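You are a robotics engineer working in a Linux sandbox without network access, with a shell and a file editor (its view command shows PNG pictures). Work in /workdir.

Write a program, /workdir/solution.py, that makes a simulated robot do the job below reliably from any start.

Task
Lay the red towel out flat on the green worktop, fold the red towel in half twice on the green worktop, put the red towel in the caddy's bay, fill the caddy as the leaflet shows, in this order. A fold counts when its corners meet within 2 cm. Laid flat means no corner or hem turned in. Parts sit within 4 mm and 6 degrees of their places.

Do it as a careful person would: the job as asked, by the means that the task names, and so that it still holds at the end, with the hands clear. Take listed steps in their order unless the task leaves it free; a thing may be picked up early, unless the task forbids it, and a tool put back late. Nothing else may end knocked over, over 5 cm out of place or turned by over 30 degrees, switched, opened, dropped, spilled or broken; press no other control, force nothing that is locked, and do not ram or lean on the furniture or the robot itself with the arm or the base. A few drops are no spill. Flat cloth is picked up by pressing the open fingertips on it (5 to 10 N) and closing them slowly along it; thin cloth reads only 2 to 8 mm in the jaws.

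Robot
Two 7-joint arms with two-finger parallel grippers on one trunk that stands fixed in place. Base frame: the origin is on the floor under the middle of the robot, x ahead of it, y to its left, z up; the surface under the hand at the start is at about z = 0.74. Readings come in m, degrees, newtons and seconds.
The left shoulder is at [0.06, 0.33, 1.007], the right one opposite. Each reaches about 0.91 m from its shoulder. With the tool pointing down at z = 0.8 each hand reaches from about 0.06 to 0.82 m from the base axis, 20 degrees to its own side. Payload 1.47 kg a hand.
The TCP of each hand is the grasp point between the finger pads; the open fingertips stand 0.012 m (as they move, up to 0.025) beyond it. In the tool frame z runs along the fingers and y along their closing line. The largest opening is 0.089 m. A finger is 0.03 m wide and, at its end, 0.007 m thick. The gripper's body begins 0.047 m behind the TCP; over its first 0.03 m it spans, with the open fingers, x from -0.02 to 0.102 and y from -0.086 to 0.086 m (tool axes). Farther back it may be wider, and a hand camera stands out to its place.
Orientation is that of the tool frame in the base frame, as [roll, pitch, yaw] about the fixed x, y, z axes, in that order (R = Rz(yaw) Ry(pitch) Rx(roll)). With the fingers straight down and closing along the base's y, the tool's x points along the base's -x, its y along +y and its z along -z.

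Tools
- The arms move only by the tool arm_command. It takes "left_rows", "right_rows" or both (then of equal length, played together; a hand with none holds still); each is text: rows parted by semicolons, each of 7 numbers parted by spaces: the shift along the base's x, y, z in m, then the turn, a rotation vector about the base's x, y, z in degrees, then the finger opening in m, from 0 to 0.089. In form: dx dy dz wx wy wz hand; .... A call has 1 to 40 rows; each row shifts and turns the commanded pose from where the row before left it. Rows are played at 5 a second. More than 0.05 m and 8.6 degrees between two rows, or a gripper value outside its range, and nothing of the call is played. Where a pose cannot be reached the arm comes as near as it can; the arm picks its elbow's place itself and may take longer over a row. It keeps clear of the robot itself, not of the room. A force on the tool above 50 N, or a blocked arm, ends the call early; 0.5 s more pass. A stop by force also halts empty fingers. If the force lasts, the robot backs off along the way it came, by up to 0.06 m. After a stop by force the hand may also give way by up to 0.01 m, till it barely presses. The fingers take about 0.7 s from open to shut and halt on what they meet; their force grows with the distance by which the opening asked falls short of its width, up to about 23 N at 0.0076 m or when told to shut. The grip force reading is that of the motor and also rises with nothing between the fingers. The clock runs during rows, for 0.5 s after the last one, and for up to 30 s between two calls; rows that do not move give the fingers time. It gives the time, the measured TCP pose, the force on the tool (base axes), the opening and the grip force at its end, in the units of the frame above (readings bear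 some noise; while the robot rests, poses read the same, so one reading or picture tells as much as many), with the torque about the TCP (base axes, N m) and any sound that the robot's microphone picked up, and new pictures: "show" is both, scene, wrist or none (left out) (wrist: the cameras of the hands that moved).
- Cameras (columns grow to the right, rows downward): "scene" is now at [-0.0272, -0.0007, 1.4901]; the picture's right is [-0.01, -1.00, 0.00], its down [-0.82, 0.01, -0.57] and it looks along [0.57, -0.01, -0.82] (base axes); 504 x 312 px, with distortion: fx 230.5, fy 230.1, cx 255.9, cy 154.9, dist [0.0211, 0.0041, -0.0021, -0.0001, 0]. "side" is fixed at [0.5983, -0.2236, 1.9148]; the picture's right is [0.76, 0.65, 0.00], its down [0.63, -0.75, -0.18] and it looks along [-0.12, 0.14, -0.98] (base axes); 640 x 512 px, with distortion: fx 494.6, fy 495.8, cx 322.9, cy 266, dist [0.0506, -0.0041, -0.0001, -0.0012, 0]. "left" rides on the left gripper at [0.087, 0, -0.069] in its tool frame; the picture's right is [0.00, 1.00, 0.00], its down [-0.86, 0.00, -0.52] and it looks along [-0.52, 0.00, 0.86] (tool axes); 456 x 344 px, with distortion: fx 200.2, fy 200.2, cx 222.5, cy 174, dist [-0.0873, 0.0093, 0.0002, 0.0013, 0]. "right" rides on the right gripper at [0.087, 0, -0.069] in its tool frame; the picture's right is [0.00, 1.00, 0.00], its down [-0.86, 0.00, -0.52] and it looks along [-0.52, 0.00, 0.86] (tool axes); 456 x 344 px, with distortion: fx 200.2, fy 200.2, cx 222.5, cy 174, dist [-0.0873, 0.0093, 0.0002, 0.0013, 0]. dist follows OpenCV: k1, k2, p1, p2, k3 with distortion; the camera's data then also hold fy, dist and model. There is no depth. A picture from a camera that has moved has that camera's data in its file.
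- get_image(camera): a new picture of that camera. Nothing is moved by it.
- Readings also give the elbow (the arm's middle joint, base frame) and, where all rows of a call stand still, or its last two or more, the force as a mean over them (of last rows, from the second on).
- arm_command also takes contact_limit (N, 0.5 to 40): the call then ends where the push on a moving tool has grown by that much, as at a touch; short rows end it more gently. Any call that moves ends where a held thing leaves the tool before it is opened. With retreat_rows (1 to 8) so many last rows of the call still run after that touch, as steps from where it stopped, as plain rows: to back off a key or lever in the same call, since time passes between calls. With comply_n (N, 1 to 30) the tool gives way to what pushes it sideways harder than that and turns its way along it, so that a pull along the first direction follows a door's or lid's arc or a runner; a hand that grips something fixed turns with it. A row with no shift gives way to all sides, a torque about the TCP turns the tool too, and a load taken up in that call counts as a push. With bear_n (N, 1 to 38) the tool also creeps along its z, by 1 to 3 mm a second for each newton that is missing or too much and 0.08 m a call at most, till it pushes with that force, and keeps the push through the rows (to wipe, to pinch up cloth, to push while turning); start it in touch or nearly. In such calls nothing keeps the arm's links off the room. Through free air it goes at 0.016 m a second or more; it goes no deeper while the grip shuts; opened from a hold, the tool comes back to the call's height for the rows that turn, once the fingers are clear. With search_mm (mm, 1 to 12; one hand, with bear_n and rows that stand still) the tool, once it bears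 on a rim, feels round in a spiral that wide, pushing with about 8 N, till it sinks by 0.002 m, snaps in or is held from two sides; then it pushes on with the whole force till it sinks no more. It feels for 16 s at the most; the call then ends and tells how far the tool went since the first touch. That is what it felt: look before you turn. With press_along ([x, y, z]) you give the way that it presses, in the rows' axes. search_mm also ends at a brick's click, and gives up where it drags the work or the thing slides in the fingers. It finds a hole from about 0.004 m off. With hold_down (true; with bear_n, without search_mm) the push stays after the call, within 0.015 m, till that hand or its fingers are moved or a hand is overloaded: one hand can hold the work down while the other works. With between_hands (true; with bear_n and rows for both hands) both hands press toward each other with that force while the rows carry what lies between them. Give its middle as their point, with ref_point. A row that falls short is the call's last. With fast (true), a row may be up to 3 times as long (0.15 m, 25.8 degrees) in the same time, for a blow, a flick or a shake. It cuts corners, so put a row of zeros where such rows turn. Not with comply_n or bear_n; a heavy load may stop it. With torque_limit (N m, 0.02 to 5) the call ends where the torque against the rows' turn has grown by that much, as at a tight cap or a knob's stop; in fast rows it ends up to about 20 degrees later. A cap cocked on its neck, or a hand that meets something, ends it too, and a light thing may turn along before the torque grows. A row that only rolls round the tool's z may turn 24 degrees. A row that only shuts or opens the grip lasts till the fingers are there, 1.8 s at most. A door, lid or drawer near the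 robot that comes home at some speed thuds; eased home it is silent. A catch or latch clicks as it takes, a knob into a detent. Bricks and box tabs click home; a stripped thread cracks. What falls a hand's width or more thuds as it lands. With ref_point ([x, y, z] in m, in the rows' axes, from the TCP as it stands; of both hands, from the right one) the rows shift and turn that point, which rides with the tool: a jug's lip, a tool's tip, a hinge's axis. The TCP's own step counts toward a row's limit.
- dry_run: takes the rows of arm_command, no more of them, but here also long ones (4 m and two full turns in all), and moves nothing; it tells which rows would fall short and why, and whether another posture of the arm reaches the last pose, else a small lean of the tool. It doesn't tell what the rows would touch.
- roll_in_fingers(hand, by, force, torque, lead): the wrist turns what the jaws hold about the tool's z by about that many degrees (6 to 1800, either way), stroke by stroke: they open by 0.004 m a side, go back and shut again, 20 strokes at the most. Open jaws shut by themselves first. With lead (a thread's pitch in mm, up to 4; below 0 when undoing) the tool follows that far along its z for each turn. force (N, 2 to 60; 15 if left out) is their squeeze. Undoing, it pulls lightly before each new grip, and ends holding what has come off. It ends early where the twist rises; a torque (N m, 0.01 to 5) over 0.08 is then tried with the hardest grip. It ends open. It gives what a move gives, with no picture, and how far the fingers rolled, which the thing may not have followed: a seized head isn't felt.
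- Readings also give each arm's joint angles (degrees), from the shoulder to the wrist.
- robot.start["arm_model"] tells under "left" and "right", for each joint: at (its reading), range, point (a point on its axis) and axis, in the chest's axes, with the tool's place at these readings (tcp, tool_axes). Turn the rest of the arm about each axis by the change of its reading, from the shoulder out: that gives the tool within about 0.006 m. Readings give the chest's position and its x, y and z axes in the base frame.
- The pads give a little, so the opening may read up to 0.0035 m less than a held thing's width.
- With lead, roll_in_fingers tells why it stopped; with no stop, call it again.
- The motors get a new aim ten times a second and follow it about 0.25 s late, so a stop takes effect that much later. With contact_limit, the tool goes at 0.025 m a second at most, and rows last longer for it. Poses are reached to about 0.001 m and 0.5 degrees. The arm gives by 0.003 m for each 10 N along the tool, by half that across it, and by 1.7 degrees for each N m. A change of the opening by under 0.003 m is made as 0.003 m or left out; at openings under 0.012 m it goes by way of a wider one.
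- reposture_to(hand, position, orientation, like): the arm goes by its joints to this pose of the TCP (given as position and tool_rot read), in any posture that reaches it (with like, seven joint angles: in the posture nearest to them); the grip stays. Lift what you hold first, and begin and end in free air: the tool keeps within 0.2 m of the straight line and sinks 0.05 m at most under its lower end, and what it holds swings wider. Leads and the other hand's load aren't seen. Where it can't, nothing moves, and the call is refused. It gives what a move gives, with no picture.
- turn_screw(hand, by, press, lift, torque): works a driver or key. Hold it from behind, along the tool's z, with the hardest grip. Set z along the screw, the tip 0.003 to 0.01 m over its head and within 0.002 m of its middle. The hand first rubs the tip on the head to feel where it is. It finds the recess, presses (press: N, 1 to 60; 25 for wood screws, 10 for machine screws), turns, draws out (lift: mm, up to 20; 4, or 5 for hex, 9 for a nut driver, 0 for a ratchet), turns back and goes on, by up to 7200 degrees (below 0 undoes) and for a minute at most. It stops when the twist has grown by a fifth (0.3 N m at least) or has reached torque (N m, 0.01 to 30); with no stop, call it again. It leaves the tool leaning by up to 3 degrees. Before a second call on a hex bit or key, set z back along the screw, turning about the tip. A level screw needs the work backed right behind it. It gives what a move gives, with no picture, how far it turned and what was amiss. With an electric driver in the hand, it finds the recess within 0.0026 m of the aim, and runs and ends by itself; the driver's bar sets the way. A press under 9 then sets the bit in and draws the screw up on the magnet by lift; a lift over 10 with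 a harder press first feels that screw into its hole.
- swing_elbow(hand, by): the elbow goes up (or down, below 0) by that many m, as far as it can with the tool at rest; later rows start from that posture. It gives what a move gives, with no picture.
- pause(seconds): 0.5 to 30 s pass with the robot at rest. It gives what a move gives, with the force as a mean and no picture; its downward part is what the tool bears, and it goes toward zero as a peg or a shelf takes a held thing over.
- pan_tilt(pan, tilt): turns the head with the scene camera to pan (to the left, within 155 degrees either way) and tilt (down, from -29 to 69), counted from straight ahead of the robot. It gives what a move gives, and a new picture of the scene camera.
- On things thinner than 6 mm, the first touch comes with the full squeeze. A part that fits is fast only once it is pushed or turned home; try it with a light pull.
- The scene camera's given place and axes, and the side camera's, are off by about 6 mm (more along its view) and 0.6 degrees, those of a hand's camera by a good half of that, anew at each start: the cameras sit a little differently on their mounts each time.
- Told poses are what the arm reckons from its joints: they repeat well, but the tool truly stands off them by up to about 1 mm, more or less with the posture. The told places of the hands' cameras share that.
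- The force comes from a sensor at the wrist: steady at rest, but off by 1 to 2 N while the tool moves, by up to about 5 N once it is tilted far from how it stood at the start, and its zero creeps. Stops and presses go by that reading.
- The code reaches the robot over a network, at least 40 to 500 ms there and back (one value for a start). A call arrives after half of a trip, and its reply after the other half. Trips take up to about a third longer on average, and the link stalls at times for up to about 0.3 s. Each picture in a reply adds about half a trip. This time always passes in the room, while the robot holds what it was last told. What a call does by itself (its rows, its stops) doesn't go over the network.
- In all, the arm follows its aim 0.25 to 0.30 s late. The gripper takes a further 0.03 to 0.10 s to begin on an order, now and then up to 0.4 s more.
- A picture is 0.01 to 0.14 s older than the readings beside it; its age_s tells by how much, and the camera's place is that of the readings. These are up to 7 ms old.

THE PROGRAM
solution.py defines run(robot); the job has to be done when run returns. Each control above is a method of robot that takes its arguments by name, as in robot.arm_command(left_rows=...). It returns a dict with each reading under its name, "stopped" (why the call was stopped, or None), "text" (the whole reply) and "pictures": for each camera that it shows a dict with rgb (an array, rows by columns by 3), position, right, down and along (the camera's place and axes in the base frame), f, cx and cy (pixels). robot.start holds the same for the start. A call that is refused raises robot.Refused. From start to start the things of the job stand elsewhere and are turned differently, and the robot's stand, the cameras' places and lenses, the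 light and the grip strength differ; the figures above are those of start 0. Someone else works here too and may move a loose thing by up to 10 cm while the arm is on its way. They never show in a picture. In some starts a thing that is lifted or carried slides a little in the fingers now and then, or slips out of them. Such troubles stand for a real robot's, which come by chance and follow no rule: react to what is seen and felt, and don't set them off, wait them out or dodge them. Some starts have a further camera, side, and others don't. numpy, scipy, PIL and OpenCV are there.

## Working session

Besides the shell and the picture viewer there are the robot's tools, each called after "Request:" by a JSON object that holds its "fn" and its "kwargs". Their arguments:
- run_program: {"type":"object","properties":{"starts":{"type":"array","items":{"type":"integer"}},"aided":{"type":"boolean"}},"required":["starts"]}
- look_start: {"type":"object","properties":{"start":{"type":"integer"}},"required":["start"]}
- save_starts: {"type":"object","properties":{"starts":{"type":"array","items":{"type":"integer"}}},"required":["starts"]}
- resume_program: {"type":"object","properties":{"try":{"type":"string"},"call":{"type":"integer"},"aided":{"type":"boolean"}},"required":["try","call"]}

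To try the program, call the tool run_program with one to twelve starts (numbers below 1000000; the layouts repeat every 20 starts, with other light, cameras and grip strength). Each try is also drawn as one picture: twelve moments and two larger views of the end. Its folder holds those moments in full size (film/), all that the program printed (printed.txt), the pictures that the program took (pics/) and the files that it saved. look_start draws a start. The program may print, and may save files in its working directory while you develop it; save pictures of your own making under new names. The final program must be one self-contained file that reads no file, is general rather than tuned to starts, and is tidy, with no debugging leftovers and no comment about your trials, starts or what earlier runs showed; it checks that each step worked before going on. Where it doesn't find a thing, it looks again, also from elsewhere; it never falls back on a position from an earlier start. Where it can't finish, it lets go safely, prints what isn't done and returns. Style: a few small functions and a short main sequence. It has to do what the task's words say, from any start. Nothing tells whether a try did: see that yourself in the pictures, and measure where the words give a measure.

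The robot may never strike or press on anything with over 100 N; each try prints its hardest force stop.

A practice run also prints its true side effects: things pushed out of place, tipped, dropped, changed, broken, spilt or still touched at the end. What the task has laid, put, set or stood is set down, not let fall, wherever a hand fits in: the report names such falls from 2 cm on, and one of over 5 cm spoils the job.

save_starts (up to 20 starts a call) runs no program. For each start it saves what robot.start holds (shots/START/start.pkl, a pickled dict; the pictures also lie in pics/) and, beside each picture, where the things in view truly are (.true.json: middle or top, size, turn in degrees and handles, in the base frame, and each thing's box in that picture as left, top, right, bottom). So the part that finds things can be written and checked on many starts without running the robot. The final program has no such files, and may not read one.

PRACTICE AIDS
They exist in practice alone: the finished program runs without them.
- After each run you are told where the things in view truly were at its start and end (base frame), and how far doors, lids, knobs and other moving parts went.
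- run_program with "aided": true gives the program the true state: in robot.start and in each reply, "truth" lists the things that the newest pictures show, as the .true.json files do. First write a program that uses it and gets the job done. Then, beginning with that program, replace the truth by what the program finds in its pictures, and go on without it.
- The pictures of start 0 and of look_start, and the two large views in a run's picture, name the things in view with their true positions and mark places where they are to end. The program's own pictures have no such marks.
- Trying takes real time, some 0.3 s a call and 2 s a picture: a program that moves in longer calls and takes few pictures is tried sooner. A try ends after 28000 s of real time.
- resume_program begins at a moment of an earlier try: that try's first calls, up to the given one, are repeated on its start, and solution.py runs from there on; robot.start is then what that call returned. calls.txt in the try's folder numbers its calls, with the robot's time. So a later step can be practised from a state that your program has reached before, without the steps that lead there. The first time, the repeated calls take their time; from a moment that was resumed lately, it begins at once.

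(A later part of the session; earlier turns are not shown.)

```bash
cd /workdir; ls; ls src dev | head -120; cat dev/zh.py; cat dev/m2.py
```

```text
__pycache__
dev
pics
runs
shots
solution.py
src
start0
view
dev:
crop.py
e1.py
e10.py
e11.py
e12.py
e13.py
e14.py
e15.py
e16.py
e2.py
e3.py
e4.py
e5.py
e6.py
e7.py
e8.py
e9.py
g_towel_022.py
g_towel_025.py
g_towel_029.py
g_towel_031.py
geo.py
hv.py
lay.py
lg.sh
lib0.py
lib1.py
load.py
m2.py
m3.py
mk.sh
mkr.sh
mm.py
mont.py
pm.py
pv.py
r1.py
r2.py
sh.sh
sh19.pkl
t1.py
t10.py
t11.py
t12.py
t13.py
t14.py
t15.py
t16.py
t17.py
t18.py
t19.py
t2.py
t20.py
t21.py
t22.py
t23.py
t24.py
t25.py
t26.py
t3.py
t4.py
t5.py
t6.py
t7.py
t8.py
t9.py
v1.py
v2.py
v3.py
v4.py
v5.py
x1.py
x10.py
x11.py
x2.py
x3.py
x4.py
x5.py
x6.py
x7.py
x8.py
x9.py
zc.py
zf.py
zf_rim.py
zh.py
zoom.py
zz.py

src:
a_base.py
b_view.py
c_room.py
d_items.py
e_scene.py
f_cloth.py
g_towel.py
h_fill.py
def tipped(xy, z, heading, lean, opening=0):
    """The pose whose fingertips' middle is at this place, with the jaws along a heading and leant that way."""
    p = pose(xy, z, heading - 90, opening, lean * unit(heading))
    return changed(p, -0.025 * attitude(p).apply(UP))
def scooping(xy, z, heading, lean, opening):
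    """The pose whose lower fingertip ends at this place, pointing along a heading."""
    ahead, up = (opening / 2 + 0.007) * unit(lean)
    return tipped(xy + ahead * unit(heading), z + up, heading, lean, opening)
def edgewise(tip, heading, lean, opening):
    """The pose whose fingertips are at this point, with the jaws across the worktop and leant along it."""
    p = pose(tip[:2], tip[2], heading, opening, (0, lean))
    return changed(p, -0.025 * attitude(p).apply(UP))
def tips_of(arms, hand):
    p = arms.at(hand)
    return p[:3] + 0.025 * attitude(p).apply(UP)
def hand_over(arms, scene, w, up=0.075, aside=0.04):
    arms.move({LEFT: [changed(arms.at(LEFT), (-0.3 * w, 0), opening=0.6 * w)]}, 0.006, 1)
    arms.move({LEFT: [changed(arms.at(LEFT), (-0.01, 0), z=0.92)]}, 0.025)
    held = tips_of(arms, RIGHT)
    held = np.array([held[0] + aside, held[1], TABLE + up])
    carry(arms, {RIGHT: [edgewise(held, -90, 0, 0)]}, 0.02)
    corner = held + [0, -0.016, w / 2]
    astride = edgewise(corner + [0, 0.052, -0.058], 90, -45, 0.07)
    back = attitude(astride).apply(UP)
    travel(arms, LEFT, changed(astride, -0.08 * back), 0.9)
    arms.look(LEFT)
    arms.move({LEFT: [astride]}, 0.02)
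    arms.look(LEFT); arms.look(RIGHT)
    arms.move({LEFT: [changed(astride, opening=0.03), changed(astride, opening=0)]}, rest=2)
    arms.look(LEFT)
    here = arms.at(RIGHT)
    arms.move({RIGHT: [changed(here, opening=0.025)]}, rest=1)
    arms.move({RIGHT: [changed(here, (0, -0.05, 0.03), opening=0.025)]}, 0.025)
    rise = np.array([0.03, 0, TABLE + 0.235 - corner[2]])
    take = edgewise(corner + rise + [0, 0.024, -0.078], -90, 90, 0.08)
    arms.move({RIGHT: [changed(take, (0, -0.09))]})
    carry(arms, {LEFT: [changed(arms.at(LEFT), rise)]}, 0.025, 2)
    arms.look(RIGHT); SNAP(arms, 'offer')
    arms.move({RIGHT: [take]}, 0.02)
    arms.look(RIGHT)
    arms.move({RIGHT: [changed(take, opening=0.03), changed(take, opening=0)]}, rest=2)
    here = arms.at(LEFT)
    arms.move({LEFT: [changed(here, opening=0.03)]}, rest=1)
    arms.move({LEFT: [changed(here, -0.09 * back, opening=0.03)]}, 0.025)
    arms.look(RIGHT); arms.look(LEFT)
    park(arms, LEFT)
    return tips_of(arms, RIGHT)
def flip(arms, tip, pull=0.07, held=0.024):
    def at(xy, z, heading=0): return edgewise(np.array([*xy, TABLE + z]), heading, 0, 0)
    carry(arms, {RIGHT: [at(tip[:2] - [0, 0.03], 0.2, -90), at(tip[:2] - [0, pull + 0.03], 0.19), at(tip[:2], 0.205)]}, 0.025)
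    arms.look(RIGHT); SNAP(arms, 'top')
    c = corners(arms); target = c[np.argsort(c[:, 2])[:2], :2].mean(0) - [0.07, 0]
    carry(arms, {RIGHT: [at(target - [0, 0.11], 0.135), at(target - [0, 0.065], 0.075), at(target - [0, held + 0.025], 0.035)]}, 0.02)
    arms.look(RIGHT)
    last = at(target - [0, held + 0.006], 0.016)
    carry(arms, {RIGHT: [last]}, 0.012)
    arms.look(RIGHT)
    arms.move({RIGHT: [changed(last, (0, 0.008), opening=0.02)]}, rest=2)
    arms.move({RIGHT: [changed(last, (0, 0.045), opening=0.02), changed(last, (0, 0.045, 0.07), opening=0.02)]}, 0.012)
    arms.look(RIGHT)
def run(robot):
    arms,scene=resume(robot)
    try:
        flip(arms,hand_over(arms,scene,0.046))
    except Failed as e: print(e); log('FAILED',e)
```

```bash
cd /workdir; cat dev/zf.py; cat dev/mk.sh dev/mkr.sh; cat src/a_base.py
```

```text
import re
TRY,START=map(int,re.findall(r'(\d+)_start(\d+)',os.getcwd())[0])
def corners(arms): return np.array(arms.things['red towel']['own_corners'])
def SNAP(arms,tag=''):
    r=arms.robot.get_image(camera='scene'); arms.n+=1
    cv2.imwrite(f'h{arms.n:03d}.png',r['pictures']['scene']['rgb'][...,::-1])
    for t in r.get('truth') or []:
        if t['name']=='red towel': arms.things['red towel']=t; log(f'#{arms.n} snap',np.round(np.array(t['own_corners'])*1000).astype(int).tolist(),tag)
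def pinch_ridge(arms, cloth, grips, widest, force=7):
    for hand, grip in grips.items():
        travel(arms, hand, changed(grip, z=0.92 if hand == LEFT and len(grips) > 1 else 0.83), 0.86)
    arms.move({hand: [changed(grip, z=0.83)] for hand, grip in grips.items()})
    grips = {hand: changed(grip, cloth.drift(arms.look(hand), grip[:2])) for hand, grip in grips.items()}
    log('aim', [np.round(g[:2]*1000,1).tolist() for g in grips.values()])
    todo=dict(grips)
    for aside in (0, 0.003, -0.003):
        pinch(arms, {hand: changed(grip, aside * unit(grip[3] + 90)) for hand, grip in todo.items()}, dict.fromkeys(todo, np.zeros(2)), force)
        log('pinched', [arms.width(h) for h in todo])
        todo = {hand: grip for hand, grip in todo.items() if not 0.0013 < arms.width(hand) < widest}
        if not todo:
            for h in grips: arms.look(h)
            return
        smooth_out(arms, dict.fromkeys(todo, np.zeros(2)), next(iter(todo.values()))[6])
    raise Failed("the fold line could not be pinched")
def fold1(arms, scene, flat, w=0.058):
    ends = flat.halving_line(90, (0.016, 0.016), 0)
    span, heading = length(ends[1] - ends[0]), bearing(ends[1] - ends[0])
    pinch_ridge(arms, flat, {hand: changed(grip, opening=w) for hand, grip in on_line(ends.mean(0), TOUCH + 0.002, heading, span).items()}, 0.008)
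    hang_at, way, half = work_corner(scene) + [0.21, TOWEL_LENGTH / 2], unit(180), 0.15
    path = (0, half + 0.006), (0.015, half - 0.015), (half + 0.02, 0.021), (half + 0.055, 0.003)
    legs = [on_line(ends.mean(0), 0.83, heading, span)] + [on_line(hang_at + way * ahead, TOUCH + up, 90, span) for ahead, up in path]
    carry(arms, {hand: [leg[hand] for leg in legs[:2]] for hand in SIDE}, 0.03, 3)
    SNAP(arms,'F1 hang')
    carry(arms, {hand: [leg[hand] for leg in legs[2:]] for hand in SIDE}, 0.025)
    arms.move({hand: [changed(legs[-1][hand], way * 0.3 * w, opening=0.6 * w)] for hand in SIDE}, 0.006, 1)
    arms.move({hand: [changed(arms.at(hand), way * 0.01, z=z)] for hand, z in ((LEFT, 0.92), (RIGHT, 0.85))}, 0.025)
    park(arms, RIGHT)
    doubled = look_at_towel(arms, scene, LEFT, work_corner(scene) + [0.1, 0.22], 0.4)
    log('doubled', w)
    return doubled
def fold2(arms, scene, strip, e=0.055, w=0.059, leans=(45,), force=7):
    ends = strip.halving_line(0, (0.016, 0.016), 0)
    heading = bearing(ends[1] - ends[0])
    pinch_ridge(arms, strip, {LEFT: pose(ends[0] + unit(heading) * (e - 0.016), TOUCH + 0.003, heading, w)}, 0.008, force)
    half = TOWEL_LENGTH / 2 - 0.03
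    origin = work_corner(scene) + [0.03 + e, 0.0]
    def at(s, z, ln): return holding(LEFT, origin + [0, s], TOUCH + z, 0, -ln)
    for lean in leans:
        here = arms.at(LEFT)
        carry(arms, {LEFT: [changed(here, z=0.88, lean=(0,0)), at(0.1, half + 0.05, 0), at(0, half + 0.05, 0)]}, 0.03, 4)
        SNAP(arms, 'F2 hang')
        carry(arms, {LEFT: [at(0, half + 0.025, 0), at(0.04, half - 0.015, lean / 2), at(0.08, half - 0.05, lean), at(half + 0.02, 0.023, lean), at(half + 0.06, 0.003, lean)]}, 0.025)
        SNAP(arms, f'F2 laid {lean}')
    here = arms.at(LEFT)
    arms.move({LEFT: [changed(here, (0, 0, 0.005), opening=0.022)]}, rest=2)
    arms.move({LEFT: [changed(here, (0, 0.04, 0.005), opening=0.022), changed(here, (0, 0.05, 0.08), opening=0.022)]}, 0.012)
    stack = look_at_towel(arms, scene, LEFT, origin + [0.02, 0.15], 0.28)
    log('stack', e, w)
    return stack
# mk.sh main.py : dev build;  mk.sh : final build
cd /workdir
if [ -n "$1" ]; then cat src/[a-y]_*.py $1 > solution.py; else cat src/[a-z]_*.py | grep -v '#DEV' > solution.py; fi
python3 -m py_compile solution.py && wc -l solution.py
# mkr.sh run main.py : build with the scenes of an earlier run, for resume_program
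python3 - "$1" > /tmp/head.py <<'P'
import sys,glob,re
print('SAVED={')
for d in sorted(glob.glob(f'runs/{int(sys.argv[1]):03d}_start*')):
    t=open(d+'/log.txt').read(); m=re.search(r'Scene\(.*?places=\[\]\)',t,re.S)
    if not m: continue
    sh={h:[float(x)/1000 for x in v.split()] for h,v in re.findall(r'shift (\w+) \[(.*?)\]',t)}
    print(d.split('start')[1],':(',' '.join(m[0].replace('array','np.array').split()),',',sh,'),')
print('''}
import re
TRY,START=map(int,re.findall(r'(\\d+)_start(\\d+)',os.getcwd())[0])
def resume(robot):
    arms=Arms(robot); scene,sh=SAVED[START]; log(scene)
    for h in sh: arms.camera_shift[h]=np.array(sh[h]); log('shift',h,np.array(sh[h])*1000)
    return arms,scene
def HANG(arms):
    r=arms.robot.get_image(camera='scene'); arms.n+=1
    cv2.imwrite(f'h{arms.n:03d}.png',r['pictures']['scene']['rgb'][...,::-1])''')
P
cat /tmp/head.py "$2" > /tmp/main.py; sh dev/mk.sh /tmp/main.py
"""Lay a towel flat, fold it twice, stow it in the caddy's bay and fill the caddy's holes.

A hand's pose is the array [x, y, z, heading, lean x, lean y, opening]: the heading is the
bearing from the TCP to the hand's camera, the lean is how far the fingers point off the vertical.
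"""
import os, pickle, time  #DEV
from collections import namedtuple
from itertools import chain

import cv2
import numpy as np
from scipy import ndimage, optimize
from scipy.spatial.transform import Rotation

LEFT, RIGHT = "left", "right"
SHOULDER = {LEFT: np.array([0.06, 0.33, 1.007]), RIGHT: np.array([0.06, -0.33, 1.007])}
OPEN = 0.089
TABLE = 0.74
UP = np.array([0.0, 0.0, 1.0])
np.set_printoptions(precision=3, suppress=True, linewidth=200)  #DEV
def log(*a):  #DEV
    with open('log.txt', 'a') as f: print(*a, file=f)  #DEV


class Failed(Exception):
    """A step did not work out."""


# ---------------------------------------------------------------- geometry

def unit(degrees):
    return np.array([np.cos(np.radians(degrees)), np.sin(np.radians(degrees))])


def bearing(vector):
    return np.degrees(np.arctan2(vector[1], vector[0]))


def wrap(degrees, period=360.0):
    return (degrees + period / 2) % period - period / 2


def length(vector):
    return np.linalg.norm(vector, axis=-1)


def turned(points, degrees):
    return np.asarray(points) @ np.array([unit(degrees), unit(degrees + 90)])


def pose(xy, z, heading, opening, lean=(0, 0)):
    return np.array([xy[0], xy[1], z, heading, lean[0], lean[1], opening], float)


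def changed(old, shift=(0, 0, 0), z=None, heading=None, lean=None, opening=None):
    new = old.copy()
    new[:len(shift)] += shift
    for index, value in ((2, z), (3, heading), (slice(4, 6), lean), (6, opening)):
        if value is not None:
            new[index] = value
    return new


def attitude(p):
    return Rotation.from_rotvec([p[5], -p[4], 0], degrees=True) * Rotation.from_euler("xz", [180, p[3]], degrees=True)


def azimuth(hand, xy):
    return bearing(np.asarray(xy)[:2] - SHOULDER[hand][:2])


def wrist(hand, p):
    """Where a pose puts the wrist, counted from the shoulder."""
    outward = np.append(unit(azimuth(hand, p)), 0)
    along = attitude(p).apply(UP)
    across = outward - along * (outward @ along)
    return p[:3] - 0.247 * along - 0.076 * across / length(across) - SHOULDER[hand]


def wrist_out(hand, p):
    return wrist(hand, p)[:2] @ unit(azimuth(hand, p))


def reachable(hand, p):
    """Whether the wrist is within reach and off the shoulder's vertical."""
    return wrist_out(hand, p) > 0.12 and 0.16 < length(wrist(hand, p)) < 0.635


def in_reach(hand, p, toward=None):
    """The pose, leant as little as makes it reachable: along a bearing, or else to or from the shoulder."""
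    way = unit(azimuth(hand, p) if toward is None else toward)
    leant = (changed(p, lean=p[4:6] + extra * way) for extra in sorted(range(-60, 61), key=abs))
    return next((q for q in leant if reachable(hand, q)), p)


def turnable(hand, xy, heading):
    """The heading nearest to the wanted one that the wrist's last joint allows at this place."""
    return azimuth(hand, xy) + np.clip(wrap(heading - azimuth(hand, xy)), -165, 165)


# ---------------------------------------------------------------- arms

class Arms:
    """Moves the hands through poses and takes their pictures."""

    def __init__(self, robot):
        self.robot = robot
        self.state = robot.start
        self.opening = {LEFT: OPEN, RIGHT: OPEN}
        self.camera_shift = {LEFT: np.zeros(3), RIGHT: np.zeros(3)}
        self.n = 0; self.things = {}  #DEV
        for h in self.opening:  #DEV
            self.opening[h] = 0.0 if self.state[h + '_finger_force'] > 8 or self.state[h + '_grip_width'] < 0.009 else min(OPEN, self.state[h + '_grip_width'])  #DEV

    def at(self, hand):
        turn = Rotation.from_euler("xyz", self.state[hand + "_tool_rot"], degrees=True)
        along = turn.apply([0, 0, 1])
        lean = unit(bearing(along)) * np.degrees(np.arccos(np.clip(-along[2], -1, 1)))
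        heading = bearing((Rotation.from_rotvec([-lean[1], lean[0], 0], degrees=True) * turn).apply([1, 0, 0]))
        place = self.state[hand + "_position"]
        wound = azimuth(hand, place) + self.state[hand + "_joint angles"][6] * (1 if hand == LEFT else -1)
        return pose(place, place[2], wound + wrap(heading - wound), self.opening[hand], lean)

    def width(self, hand):
        return self.state[hand + "_grip_width"]

    def twisted(self, hand):
        """Whether the upper arm has rolled so far that the shoulder will soon be at its end."""
        return abs(self.state[hand + "_joint angles"][2]) > 75

    def move(self, paths, step=0.045, rest=0, **options):
        """Go through each hand's list of poses, leg by leg together; tells whether the hands fell short."""
        paths = {hand: np.vstack([self.at(hand), path]) for hand, path in paths.items()}
        rows = {hand: [] for hand in paths}
        for leg in range(len(next(iter(paths.values()))) - 1):
            spans = [path[leg + 1] - path[leg] for path in paths.values()]
            count = max(max(length(s[:3]) / step, (abs(s[3]) + length(s[4:6])) / 8, 1) for s in spans)
            for hand, path in paths.items():
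                poses = np.linspace(path[leg], path[leg + 1], int(np.ceil(count)) + 1)
                rows[hand] += [[*(b[:3] - a[:3]), *(attitude(b) * attitude(a).inv()).as_rotvec(degrees=True), b[6]]
                               for a, b in zip(poses, poses[1:])]
        self.play({hand: r + [[0] * 6 + r[-1][6:]] * rest for hand, r in rows.items()}, **options)
        return bool(self.state["stopped"]) or any(length(self.at(hand)[:3] - path[-1, :3]) > 0.012 for hand, path in paths.items())

    def play(self, rows, **options):
        """Play rows in calls that each turn the hands by a limited angle, since the elbows swing along."""
        rows = {hand: np.array(r, float) for hand, r in rows.items()}
        while len(next(iter(rows.values()))):
            count = min(40, *(np.sum(np.cumsum(abs(r[:, 5])) < 95) for r in rows.values()))
            for hand in rows:
                self.mind_elbow(hand)
            texts = {hand + "_rows": ";".join(" ".join(f"{v:.5f}" for v in row) for row in r[:count]) for hand, r in rows.items()}
            t0 = self.state['time_s']  #DEV
            self.state = self.robot.arm_command(**texts, **options)
            self.opening.update({hand: r[:count][-1, 6] for hand, r in rows.items()})
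            self.n += 1; s = self.state  #DEV
            short = [l[:130] for l in s['text'].split('\n') if 'out of reach' in l or 'sound' in l or 'clear of' in l or 'first touch' in l]  #DEV
            log(f"#{self.n} t={s['time_s']:.1f} ({s['time_s']-t0:.1f})", *[f"{h[0].upper()} {self.at(h)[:3]} {self.at(h)[3:6].round().astype(int)} F{s[h+'_force']} w{s[h+'_grip_width']} j{np.round(s[h+'_joint angles']).astype(int)}" for h in rows], (s['stopped'] or '')[:110], *short)  #DEV
            for t in s.get('truth') or []:  #DEV
                if t['name'] == 'red towel' and getattr(self, 'trace', 0): log('   T', np.round(np.array(t['own_corners']) * 1000).astype(int).tolist())  #DEV
            if self.state["stopped"]:
                return
            rows = {hand: r[count:] for hand, r in rows.items()}

    def mind_elbow(self, hand):
        """Raise an elbow that has swung aside, where it might meet a wall."""
        reach = wrist(hand, self.at(hand))
        elbow = self.state[hand + "_elbow"] - SHOULDER[hand]
        aside = elbow[:2] @ unit(bearing(reach) + 90)
        if abs(aside) > 0.02 + 0.35 * length(np.cross(elbow, reach)) / length(reach):
            self.state = self.robot.swing_elbow(hand=hand, by=0.3)
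            self.n += 1; log(f"#{self.n} t={self.state['time_s']:.1f} swing", hand, elbow, self.state[hand + '_elbow'] - SHOULDER[hand], self.state['stopped'])  #DEV

    def unwind(self, hand, p):
        """Go by the joints to a pose, with the elbow up and the wrist in the middle of its range."""
        swing = azimuth(hand, p) * (-1 if hand == LEFT else 1)
        self.state = self.robot.reposture_to(hand=hand, position=list(p[:3]), like=[swing, -30, 0, 135, 0, 60, swing],
                                             orientation=list(attitude(p).as_euler("xyz", degrees=True)))
        self.n += 1; log(f"#{self.n} t={self.state['time_s']:.1f} reposture", hand, self.state[hand + '_joint angles'], self.state['stopped'])  #DEV

    def look(self, hand):
        reply = self.robot.get_image(camera=hand)
        self.n += 1; self.things.update({t['name']: t for t in reply.get('truth') or []})  #DEV
        pickle.dump({'pic': reply['pictures'][hand], 'truth': dict(self.things), 'at': self.at(hand), 'hand': hand, 'shift': self.camera_shift[hand], 'width': self.width(hand)}, open(f'p{self.n:03d}.pkl', 'wb'))  #DEV
        t = self.things.get('red towel'); log(f'#{self.n} look', hand, *([np.round(np.array(t['own_corners']) * 1000).astype(int).tolist(), t['lies_open']] if t else []))  #DEV
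        return View(reply["pictures"][hand], self.camera_shift[hand], self.width(hand))
```

Request:
{"fn": "resume_program", "kwargs": {"try": "037_start50", "call": 74, "aided": true}}

```text
start 50: the program ran to its end; ended at 230 s after 34 calls; force stops 0; side effects: none; picture: runs/045_start50/film.png
truly, at the start (base frame, m): red towel middle [0.553, 0.315, 0.758], its own corners [[0.49, 0.348, 0.741], [0.478, 0.2, 0.742], [0.646, 0.228, 0.741], [0.682, 0.42, 0.741]], 33% lying open; green worktop top [0.61, -0.1, 0.74], turned 90.0 degrees; caddy's bay top [0.501, -0.291, 0.746], turned -94.0 degrees; barbecue caddy middle [0.498, -0.325, 0.757], turned -94.0 degrees; ketchup bottle middle [0.406, -0.661, 0.818], turned 102.0 degrees; mustard bottle middle [0.494, -0.585, 0.818], turned -156.0 degrees; salt pot middle [0.634, -0.576, 0.781], turned -107.0 degrees; pepper pot middle [0.655, -0.66, 0.781], turned -117.0 degrees; leaflet middle [0.768, -0.32, 0.873], turned -92.0 degrees
truly, at the end (base frame, m): red towel middle [0.426, 0.153, 0.744], its own corners [[0.488, 0.249, 0.742], [0.486, 0.248, 0.741], [0.485, 0.274, 0.743], [0.484, 0.278, 0.741]], 27% lying open; green worktop top [0.61, -0.1, 0.74], turned 90.0 degrees; caddy's bay top [0.501, -0.291, 0.746], turned -94.0 degrees; barbecue caddy middle [0.498, -0.325, 0.757], turned -94.0 degrees; ketchup bottle middle [0.406, -0.661, 0.818], turned 102.0 degrees; mustard bottle middle [0.494, -0.585, 0.818], turned -156.0 degrees; salt pot middle [0.634, -0.576, 0.781], turned -107.0 degrees; pepper pot middle [0.655, -0.66, 0.781], turned -117.0 degrees
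```

```bash
cd /workdir; cat src/e_scene.py src/f_cloth.py
```

```text
# ---------------------------------------------------------------- keeping clear, looking about

def shell(low, high):
    """Points on the faces of a box, about 2 cm apart."""
    axes = [np.linspace(a, b, int((b - a) / 0.02) + 2) for a, b in zip(low, high)]
    points = np.stack(np.meshgrid(*axes), -1).reshape(-1, 3)
    return points[(np.isclose(points, low) | np.isclose(points, high)).any(1)]


HAND_BODY = np.vstack([shell((-0.02, -0.086, -0.077), (0.102, 0.086, -0.047)),
                       shell((-0.05, -0.06, -0.15), (0.115, 0.06, -0.077))])


def hand_points(p, load=None):
    half = max(p[6] / 2, load.radius if load else 0)
    finger = np.array([[x, half + y, z] for x in (-0.015, 0.015) for y, z in ((0.008, 0.015), (0.012, -0.015), (0.03, -0.045))])
    points = [HAND_BODY, finger, finger * [1, -1, 1]]
    if load:
        points.append(surface([(0, load.radius), (0.04, load.radius)], Place(load.grip * UP, -UP)))
    return attitude(p).apply(np.vstack(points)) + p[:3]


def clearance(scene, p, load=None, but=None):
    """The gap between the hand with its load and the walls, leaflet, caddy and condiments other than one."""
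    room, points = scene.room, hand_points(p, load)
    x, y, z = points.T
    leaflet = [0.94 * (room.leaflet_foot - x) + 0.34 * (z - TABLE), y - room.leaflet_left, room.right + 0.1 - y, z - TABLE - 0.27]
    caddy = [*(abs(turned(points[:, :2] - scene.caddy[:2], -scene.caddy[2])) - CADDY_HALF).T, z - RIM]
    gaps = [y - room.right, room.left - y, room.leaflet_foot + 0.2 - x, np.max(leaflet, axis=0), np.max(caddy, axis=0)]
    for item, place in scene.places:
        if item is not but:
            up = np.clip((points - place.foot) @ place.axis, 0, item.height - item.radius)
            gaps.append(length(points - place.foot - np.outer(up, place.axis)) - item.radius)
    return np.min(gaps)


def wrist_allows(hand, p):
    return abs(p[3] - azimuth(hand, p)) < 168


def viewpoint(hand, xy, height, heading=0.0):
    """The pose whose camera sees this place from above, at this height over the worktop."""
    way = unit(heading)
    for lean in (20, 12, 4, -4, -12):
        back = 0.087 - 0.0015 * lean + height * np.tan(np.radians(lean - 15))
        p = pose(xy - way * back, TABLE + height - 0.095, heading, OPEN, way * lean)
        if wrist_out(hand, p) > 0.15:
            break
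    return in_reach(hand, p)


def go_to_rest(arms, hands):
    arms.move({hand: [in_reach(hand, changed(arms.at(hand), z=1.1)), changed(REST[hand], z=1.15, heading=arms.at(hand)[3], lean=(0, 0))]
               for hand in hands})
    for hand in hands:
        arms.unwind(hand, REST[hand])


def travel(arms, hand, goal, over):
    """Go to a pose: up, across at no less than a height, and down; by way of the rest pose if the arm winds up."""
    def falls_short():
        start = arms.at(hand)
        return arms.move({hand: [in_reach(hand, changed(p, z=max(start[2], goal[2], over))) for p in (start, goal)] + [goal]})

    if falls_short() or arms.twisted(hand):
        log('RECOVER', hand)  #DEV
        go_to_rest(arms, [hand])
        if falls_short():
            raise Failed(f"the {hand} hand did not get to its place")


def look_from(arms, hand, xy, height, heading=0.0, over=0.95):
    travel(arms, hand, viewpoint(hand, np.asarray(xy, float), height, heading), over)
    return arms.look(hand)


Scene = namedtuple("Scene", "room caddy places")
REST = {LEFT: pose((0.33, 0.3), 1.27, 0, OPEN, (20, 0)), RIGHT: pose((0.33, -0.33), 1.27, 0, OPEN, (20, 0))}


def park(arms, hand):
    travel(arms, hand, in_reach(hand, pose((0.38, 1.1 * SHOULDER[hand][1]), 1.12, 0, OPEN)), 0.95)


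def get_ready(arms):
    """Bring both hands to rest above the worktop, cameras forward, and survey it."""
    go_to_rest(arms, REST)
    views = {hand: arms.look(hand) for hand in REST}
    room = find_room(views.values())
    return Scene(room, locate_caddy(arms, room, [views[RIGHT]]), [])


def locate_caddy(arms, room, views=(), empty=range(4)):
    spots = [(room.front + x, room.right + y) for x, y in ((0.17, 0.45), (0.22, 0.35), (0.2, 0.55))]
    for view in chain(views, (look_from(arms, RIGHT, spot, 0.42) for spot in spots)):
        caddy = find_caddy(view, room, empty)
        if caddy is not None:
            return caddy
    raise Failed("the caddy was not found")


def calibrate(arms, scene, hand):
    """Find where the hand's camera sits, from its fingertips against the bare worktop."""
    for x, y in ((0.2, 0.0), (0.26, 0.05), (0.23, -0.03)):
        spot = (scene.room.front + x, free_from(scene) + 0.1 + y)
        travel(arms, hand, in_reach(hand, pose(spot, 0.86, 0, OPEN)), 1.05)
        shift, contrast = camera_shift(arms.look(hand), arms.width(hand))
        log('shift', hand, shift * 1000, contrast)  #DEV
        if contrast > 0.3 and length(shift) < 0.015:
            arms.camera_shift[hand] = shift
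            break
    park(arms, hand)


def free_from(scene):
    """The y from which the worktop, to the left of the caddy and the leaflet, is free for the towel."""
    return max(on_caddy(scene.caddy, box(*CADDY_HALF))[:, 1].max() + 0.04, scene.room.leaflet_left + 0.08)


# ---------------------------------------------------------------- seeing the towel

TOWEL_LENGTH, TOWEL_WIDTH, STRIPE_PITCH = 0.45, 0.30, 0.05
Tip = namedtuple("Tip", "xy inward angle blunt bent askew")


class Cloth:
    """The towel's outline on the worktop, as a view shows it, with a point each millimetre."""

    def __init__(self, view, scene):
        room = scene.room
        self.plan = plan = Plan(view, (room.front - 0.06, free_from(scene) - 0.2), (room.front + 0.57, room.left), TABLE + 0.002)
        off_caddy = (abs(turned(plan.xy - scene.caddy[:2], -scene.caddy[2])) > CADDY_HALF + 0.012).any(-1)
        off_leaflet = (plan.xy[..., 0] < room.leaflet_foot - 0.015) | (plan.xy[..., 1] > room.leaflet_left + 0.03)
        cover = np.exp(plan.light - worktop_nearby(plan, plan.light)) * (plan.red + 1.5 * plan.blue)
        red = ((cover > 0.37) | (plan.red > 0.6)) & ndimage.binary_dilation(plan.red > 0.6, iterations=13)
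        red &= off_caddy & off_leaflet & (plan.xy[..., 0] > room.front + 0.004)
        patches = blobs(ndimage.binary_opening(ndimage.binary_closing(red, iterations=2), iterations=2), 1500)
        if not patches:
            raise Failed("the towel was not found")
        self.mask = ndimage.binary_fill_holes(patches[0])
        self.middle, self.area = plan.xy[self.mask].mean(0), self.mask.sum() * plan.step ** 2
        cells = max(cv2.findContours(np.uint8(self.mask), cv2.RETR_EXTERNAL, cv2.CHAIN_APPROX_NONE)[0], key=len)[:, 0, ::-1]
        self.edge = evenly(ndimage.gaussian_filter1d(plan.low + cells * plan.step, 1.5, axis=0, mode="wrap"))
        self.visible = plan.sample(ndimage.binary_erosion(plan.seen, iterations=5) * 1.0, self.edge) > 0.5

    def tips(self):
        """The pointed places of the outline."""
        before, after = (np.roll(self.edge, k, axis=0) - self.edge for k in (25, -25))
        opening = (bearing(before.T) - bearing(after.T)) % 360
        sharpest = (opening == ndimage.minimum_filter1d(opening, 45, mode="wrap")) & (opening < 140)
        in_view = ndimage.minimum_filter1d(self.visible, 51, mode="wrap")
        return [self.tip_at(index) for index in np.flatnonzero(sharpest & in_view)]

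    def tip_at(self, index):
        sides = [self.edge.take(index + way * np.arange(8, 45), axis=0, mode="wrap") for way in (-1, 1)]
        middles = [side.mean(0) for side in sides]
        ways = [np.linalg.svd(side - m)[2][0] for side, m in zip(sides, middles)]
        ways = [way * np.sign(way @ (m - self.edge[index])) for way, m in zip(ways, middles)]
        bent = max(np.std((side - m) @ turned(way, 90)) for side, m, way in zip(sides, middles, ways))
        meeting = middles[0] + ways[0] * np.linalg.lstsq(np.array([ways[0], -ways[1]]).T, middles[1] - middles[0], rcond=None)[0][0]
        near = self.edge.take(index + np.arange(-20, 21), axis=0, mode="wrap")
        angle = (bearing(ways[0]) - bearing(ways[1])) % 360
        inward = bearing(ways[1]) + angle / 2
        xy = near[(near @ unit(inward)).argmin()]
        return Tip(xy, inward, angle, length(near - meeting).min(), bent, self.askew(xy + 0.04 * unit(inward), inward + 45))

    def askew(self, xy, heading):
        """How little the stripes round a place run along and across a heading, from 0 to 2."""
        near = ndimage.binary_erosion(self.mask & self.plan.seen, iterations=4) & (length(self.plan.xy - xy) < 0.045)
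        along, across = np.gradient(self.plan.red)
        slope = (along + 1j * across)[near] * np.exp(-1j * np.radians(heading))
        return 1 - np.sum(abs(slope) ** 2 * np.cos(4 * np.angle(slope))) / (np.sum(abs(slope) ** 2) + 1e-9)

    def frame(self, heading):
        """The bearing, near this one, of a side of the rectangle round the outline, and the outline along and across it."""
        heading += wrap(cv2.minAreaRect(np.float32(self.edge * 1000))[2] - heading, 90)
        return heading, turned(self.edge - self.middle, -heading)

    def lengthwise(self):
        """The bearing, from 0 to 180, of the outline's longer sides."""
        heading, local = self.frame(0)
        return (heading + 90 * np.ptp(local, axis=0).argmax()) % 180

    def thread(self, heading):
        """A map of the distance along the weave in about this direction, read from the stripes that cross it."""
        plain = (self.plan.xy - self.middle) @ unit(heading)
        inner = ndimage.binary_erosion(self.mask, iterations=3) & self.plan.seen
        wave = np.where(inner, self.plan.red - self.plan.red[inner].mean(), 0) * np.exp(-2j * np.pi * plain / STRIPE_PITCH)
        wave = ndimage.gaussian_filter(wave, 22)
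        return plain + np.angle(wave / wave[inner].mean()) * STRIPE_PITCH / (2 * np.pi)

    def sides(self, heading):
        """For the outline's two sides that face against and along a heading: their points and their places on the weave."""
        heading, local = self.frame(heading)
        low, high = local.min(0), local.max(0)
        between = (local[:, 1] > low[1] + 0.035) & (local[:, 1] < high[1] - 0.035)
        sides = [self.edge[between & (way * local[:, 0] > 0)] for way in (-1, 1)]
        thread = self.thread(heading)
        return sides, [self.plan.sample(thread, side) for side in sides], thread

    def is_flat(self):
        """Whether the outline follows a rectangle of the weave all round, and that has the towel's full size."""
        if not self.visible.all() or self.area < 0.9 * TOWEL_LENGTH * TOWEL_WIDTH:
            return False
        (_, xs, across), (_, ys, along) = self.sides(0), self.sides(90)
        low = np.array([np.percentile(places[0], 25) for places in (xs, ys)])
        high = np.array([np.percentile(places[1], 75) for places in (xs, ys)])
        full = outline((low + high) / 2 + box(*(high - low) / 2), 100)
        shown = np.stack([self.plan.sample(thread, self.edge) for thread in (across, along)], -1)
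        log('flat', round(length(full[:, None] - shown).min(1).max() * 1000, 1), high - low)  #DEV
        return length(full[:, None] - shown).min(1).max() < 0.0075 and (np.sort(high - low) > [TOWEL_WIDTH - 0.017, TOWEL_LENGTH - 0.017]).all()

    def halving_line(self, heading, insets, bias):
        """The ends, so far inside the outline, of the thread in about this direction that halves the cloth."""
        _, ends, thread = self.sides(heading + 90)
        half = np.mean([np.median(end) for end in ends]) + bias
        heading = self.frame(heading)[0]
        inside = [side + way * inset * unit(heading) for side, way, inset in zip(self.sides(heading)[0], (1, -1), insets)]
        return np.array([side[np.argsort(abs(self.plan.sample(thread, side) - half))[:15]].mean(0) for side in inside])

    def drift(self, view, xy):
        """How far a closer view shows the cloth round a place from where this one does."""
        close = Plan(view, xy - 0.08, xy + 0.08, self.plan.z, 0.002)

        def likeness(shift):
            both = np.array([close.red, self.plan.sample(self.plan.red, close.xy - shift)]).reshape(2, -1)
            return np.corrcoef(both[:, np.isfinite(both).all(0)])[0, 1]

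        shift = climb(likeness, np.zeros(2), 0.003)
        log('drift', shift * 1000, round(likeness(shift), 2))  #DEV
        if not likeness(shift) > 0.7:
            raise Failed("the towel has been moved")
        return shift


def evenly(loop):
    """A closed line with its points a millimetre apart."""
    loop = np.vstack([loop, loop[:1]])
    along = np.append(0, np.cumsum(length(np.diff(loop, axis=0))))
    return np.stack([np.interp(np.arange(0, along[-1], 0.001), along, values) for values in loop.T], -1)
```

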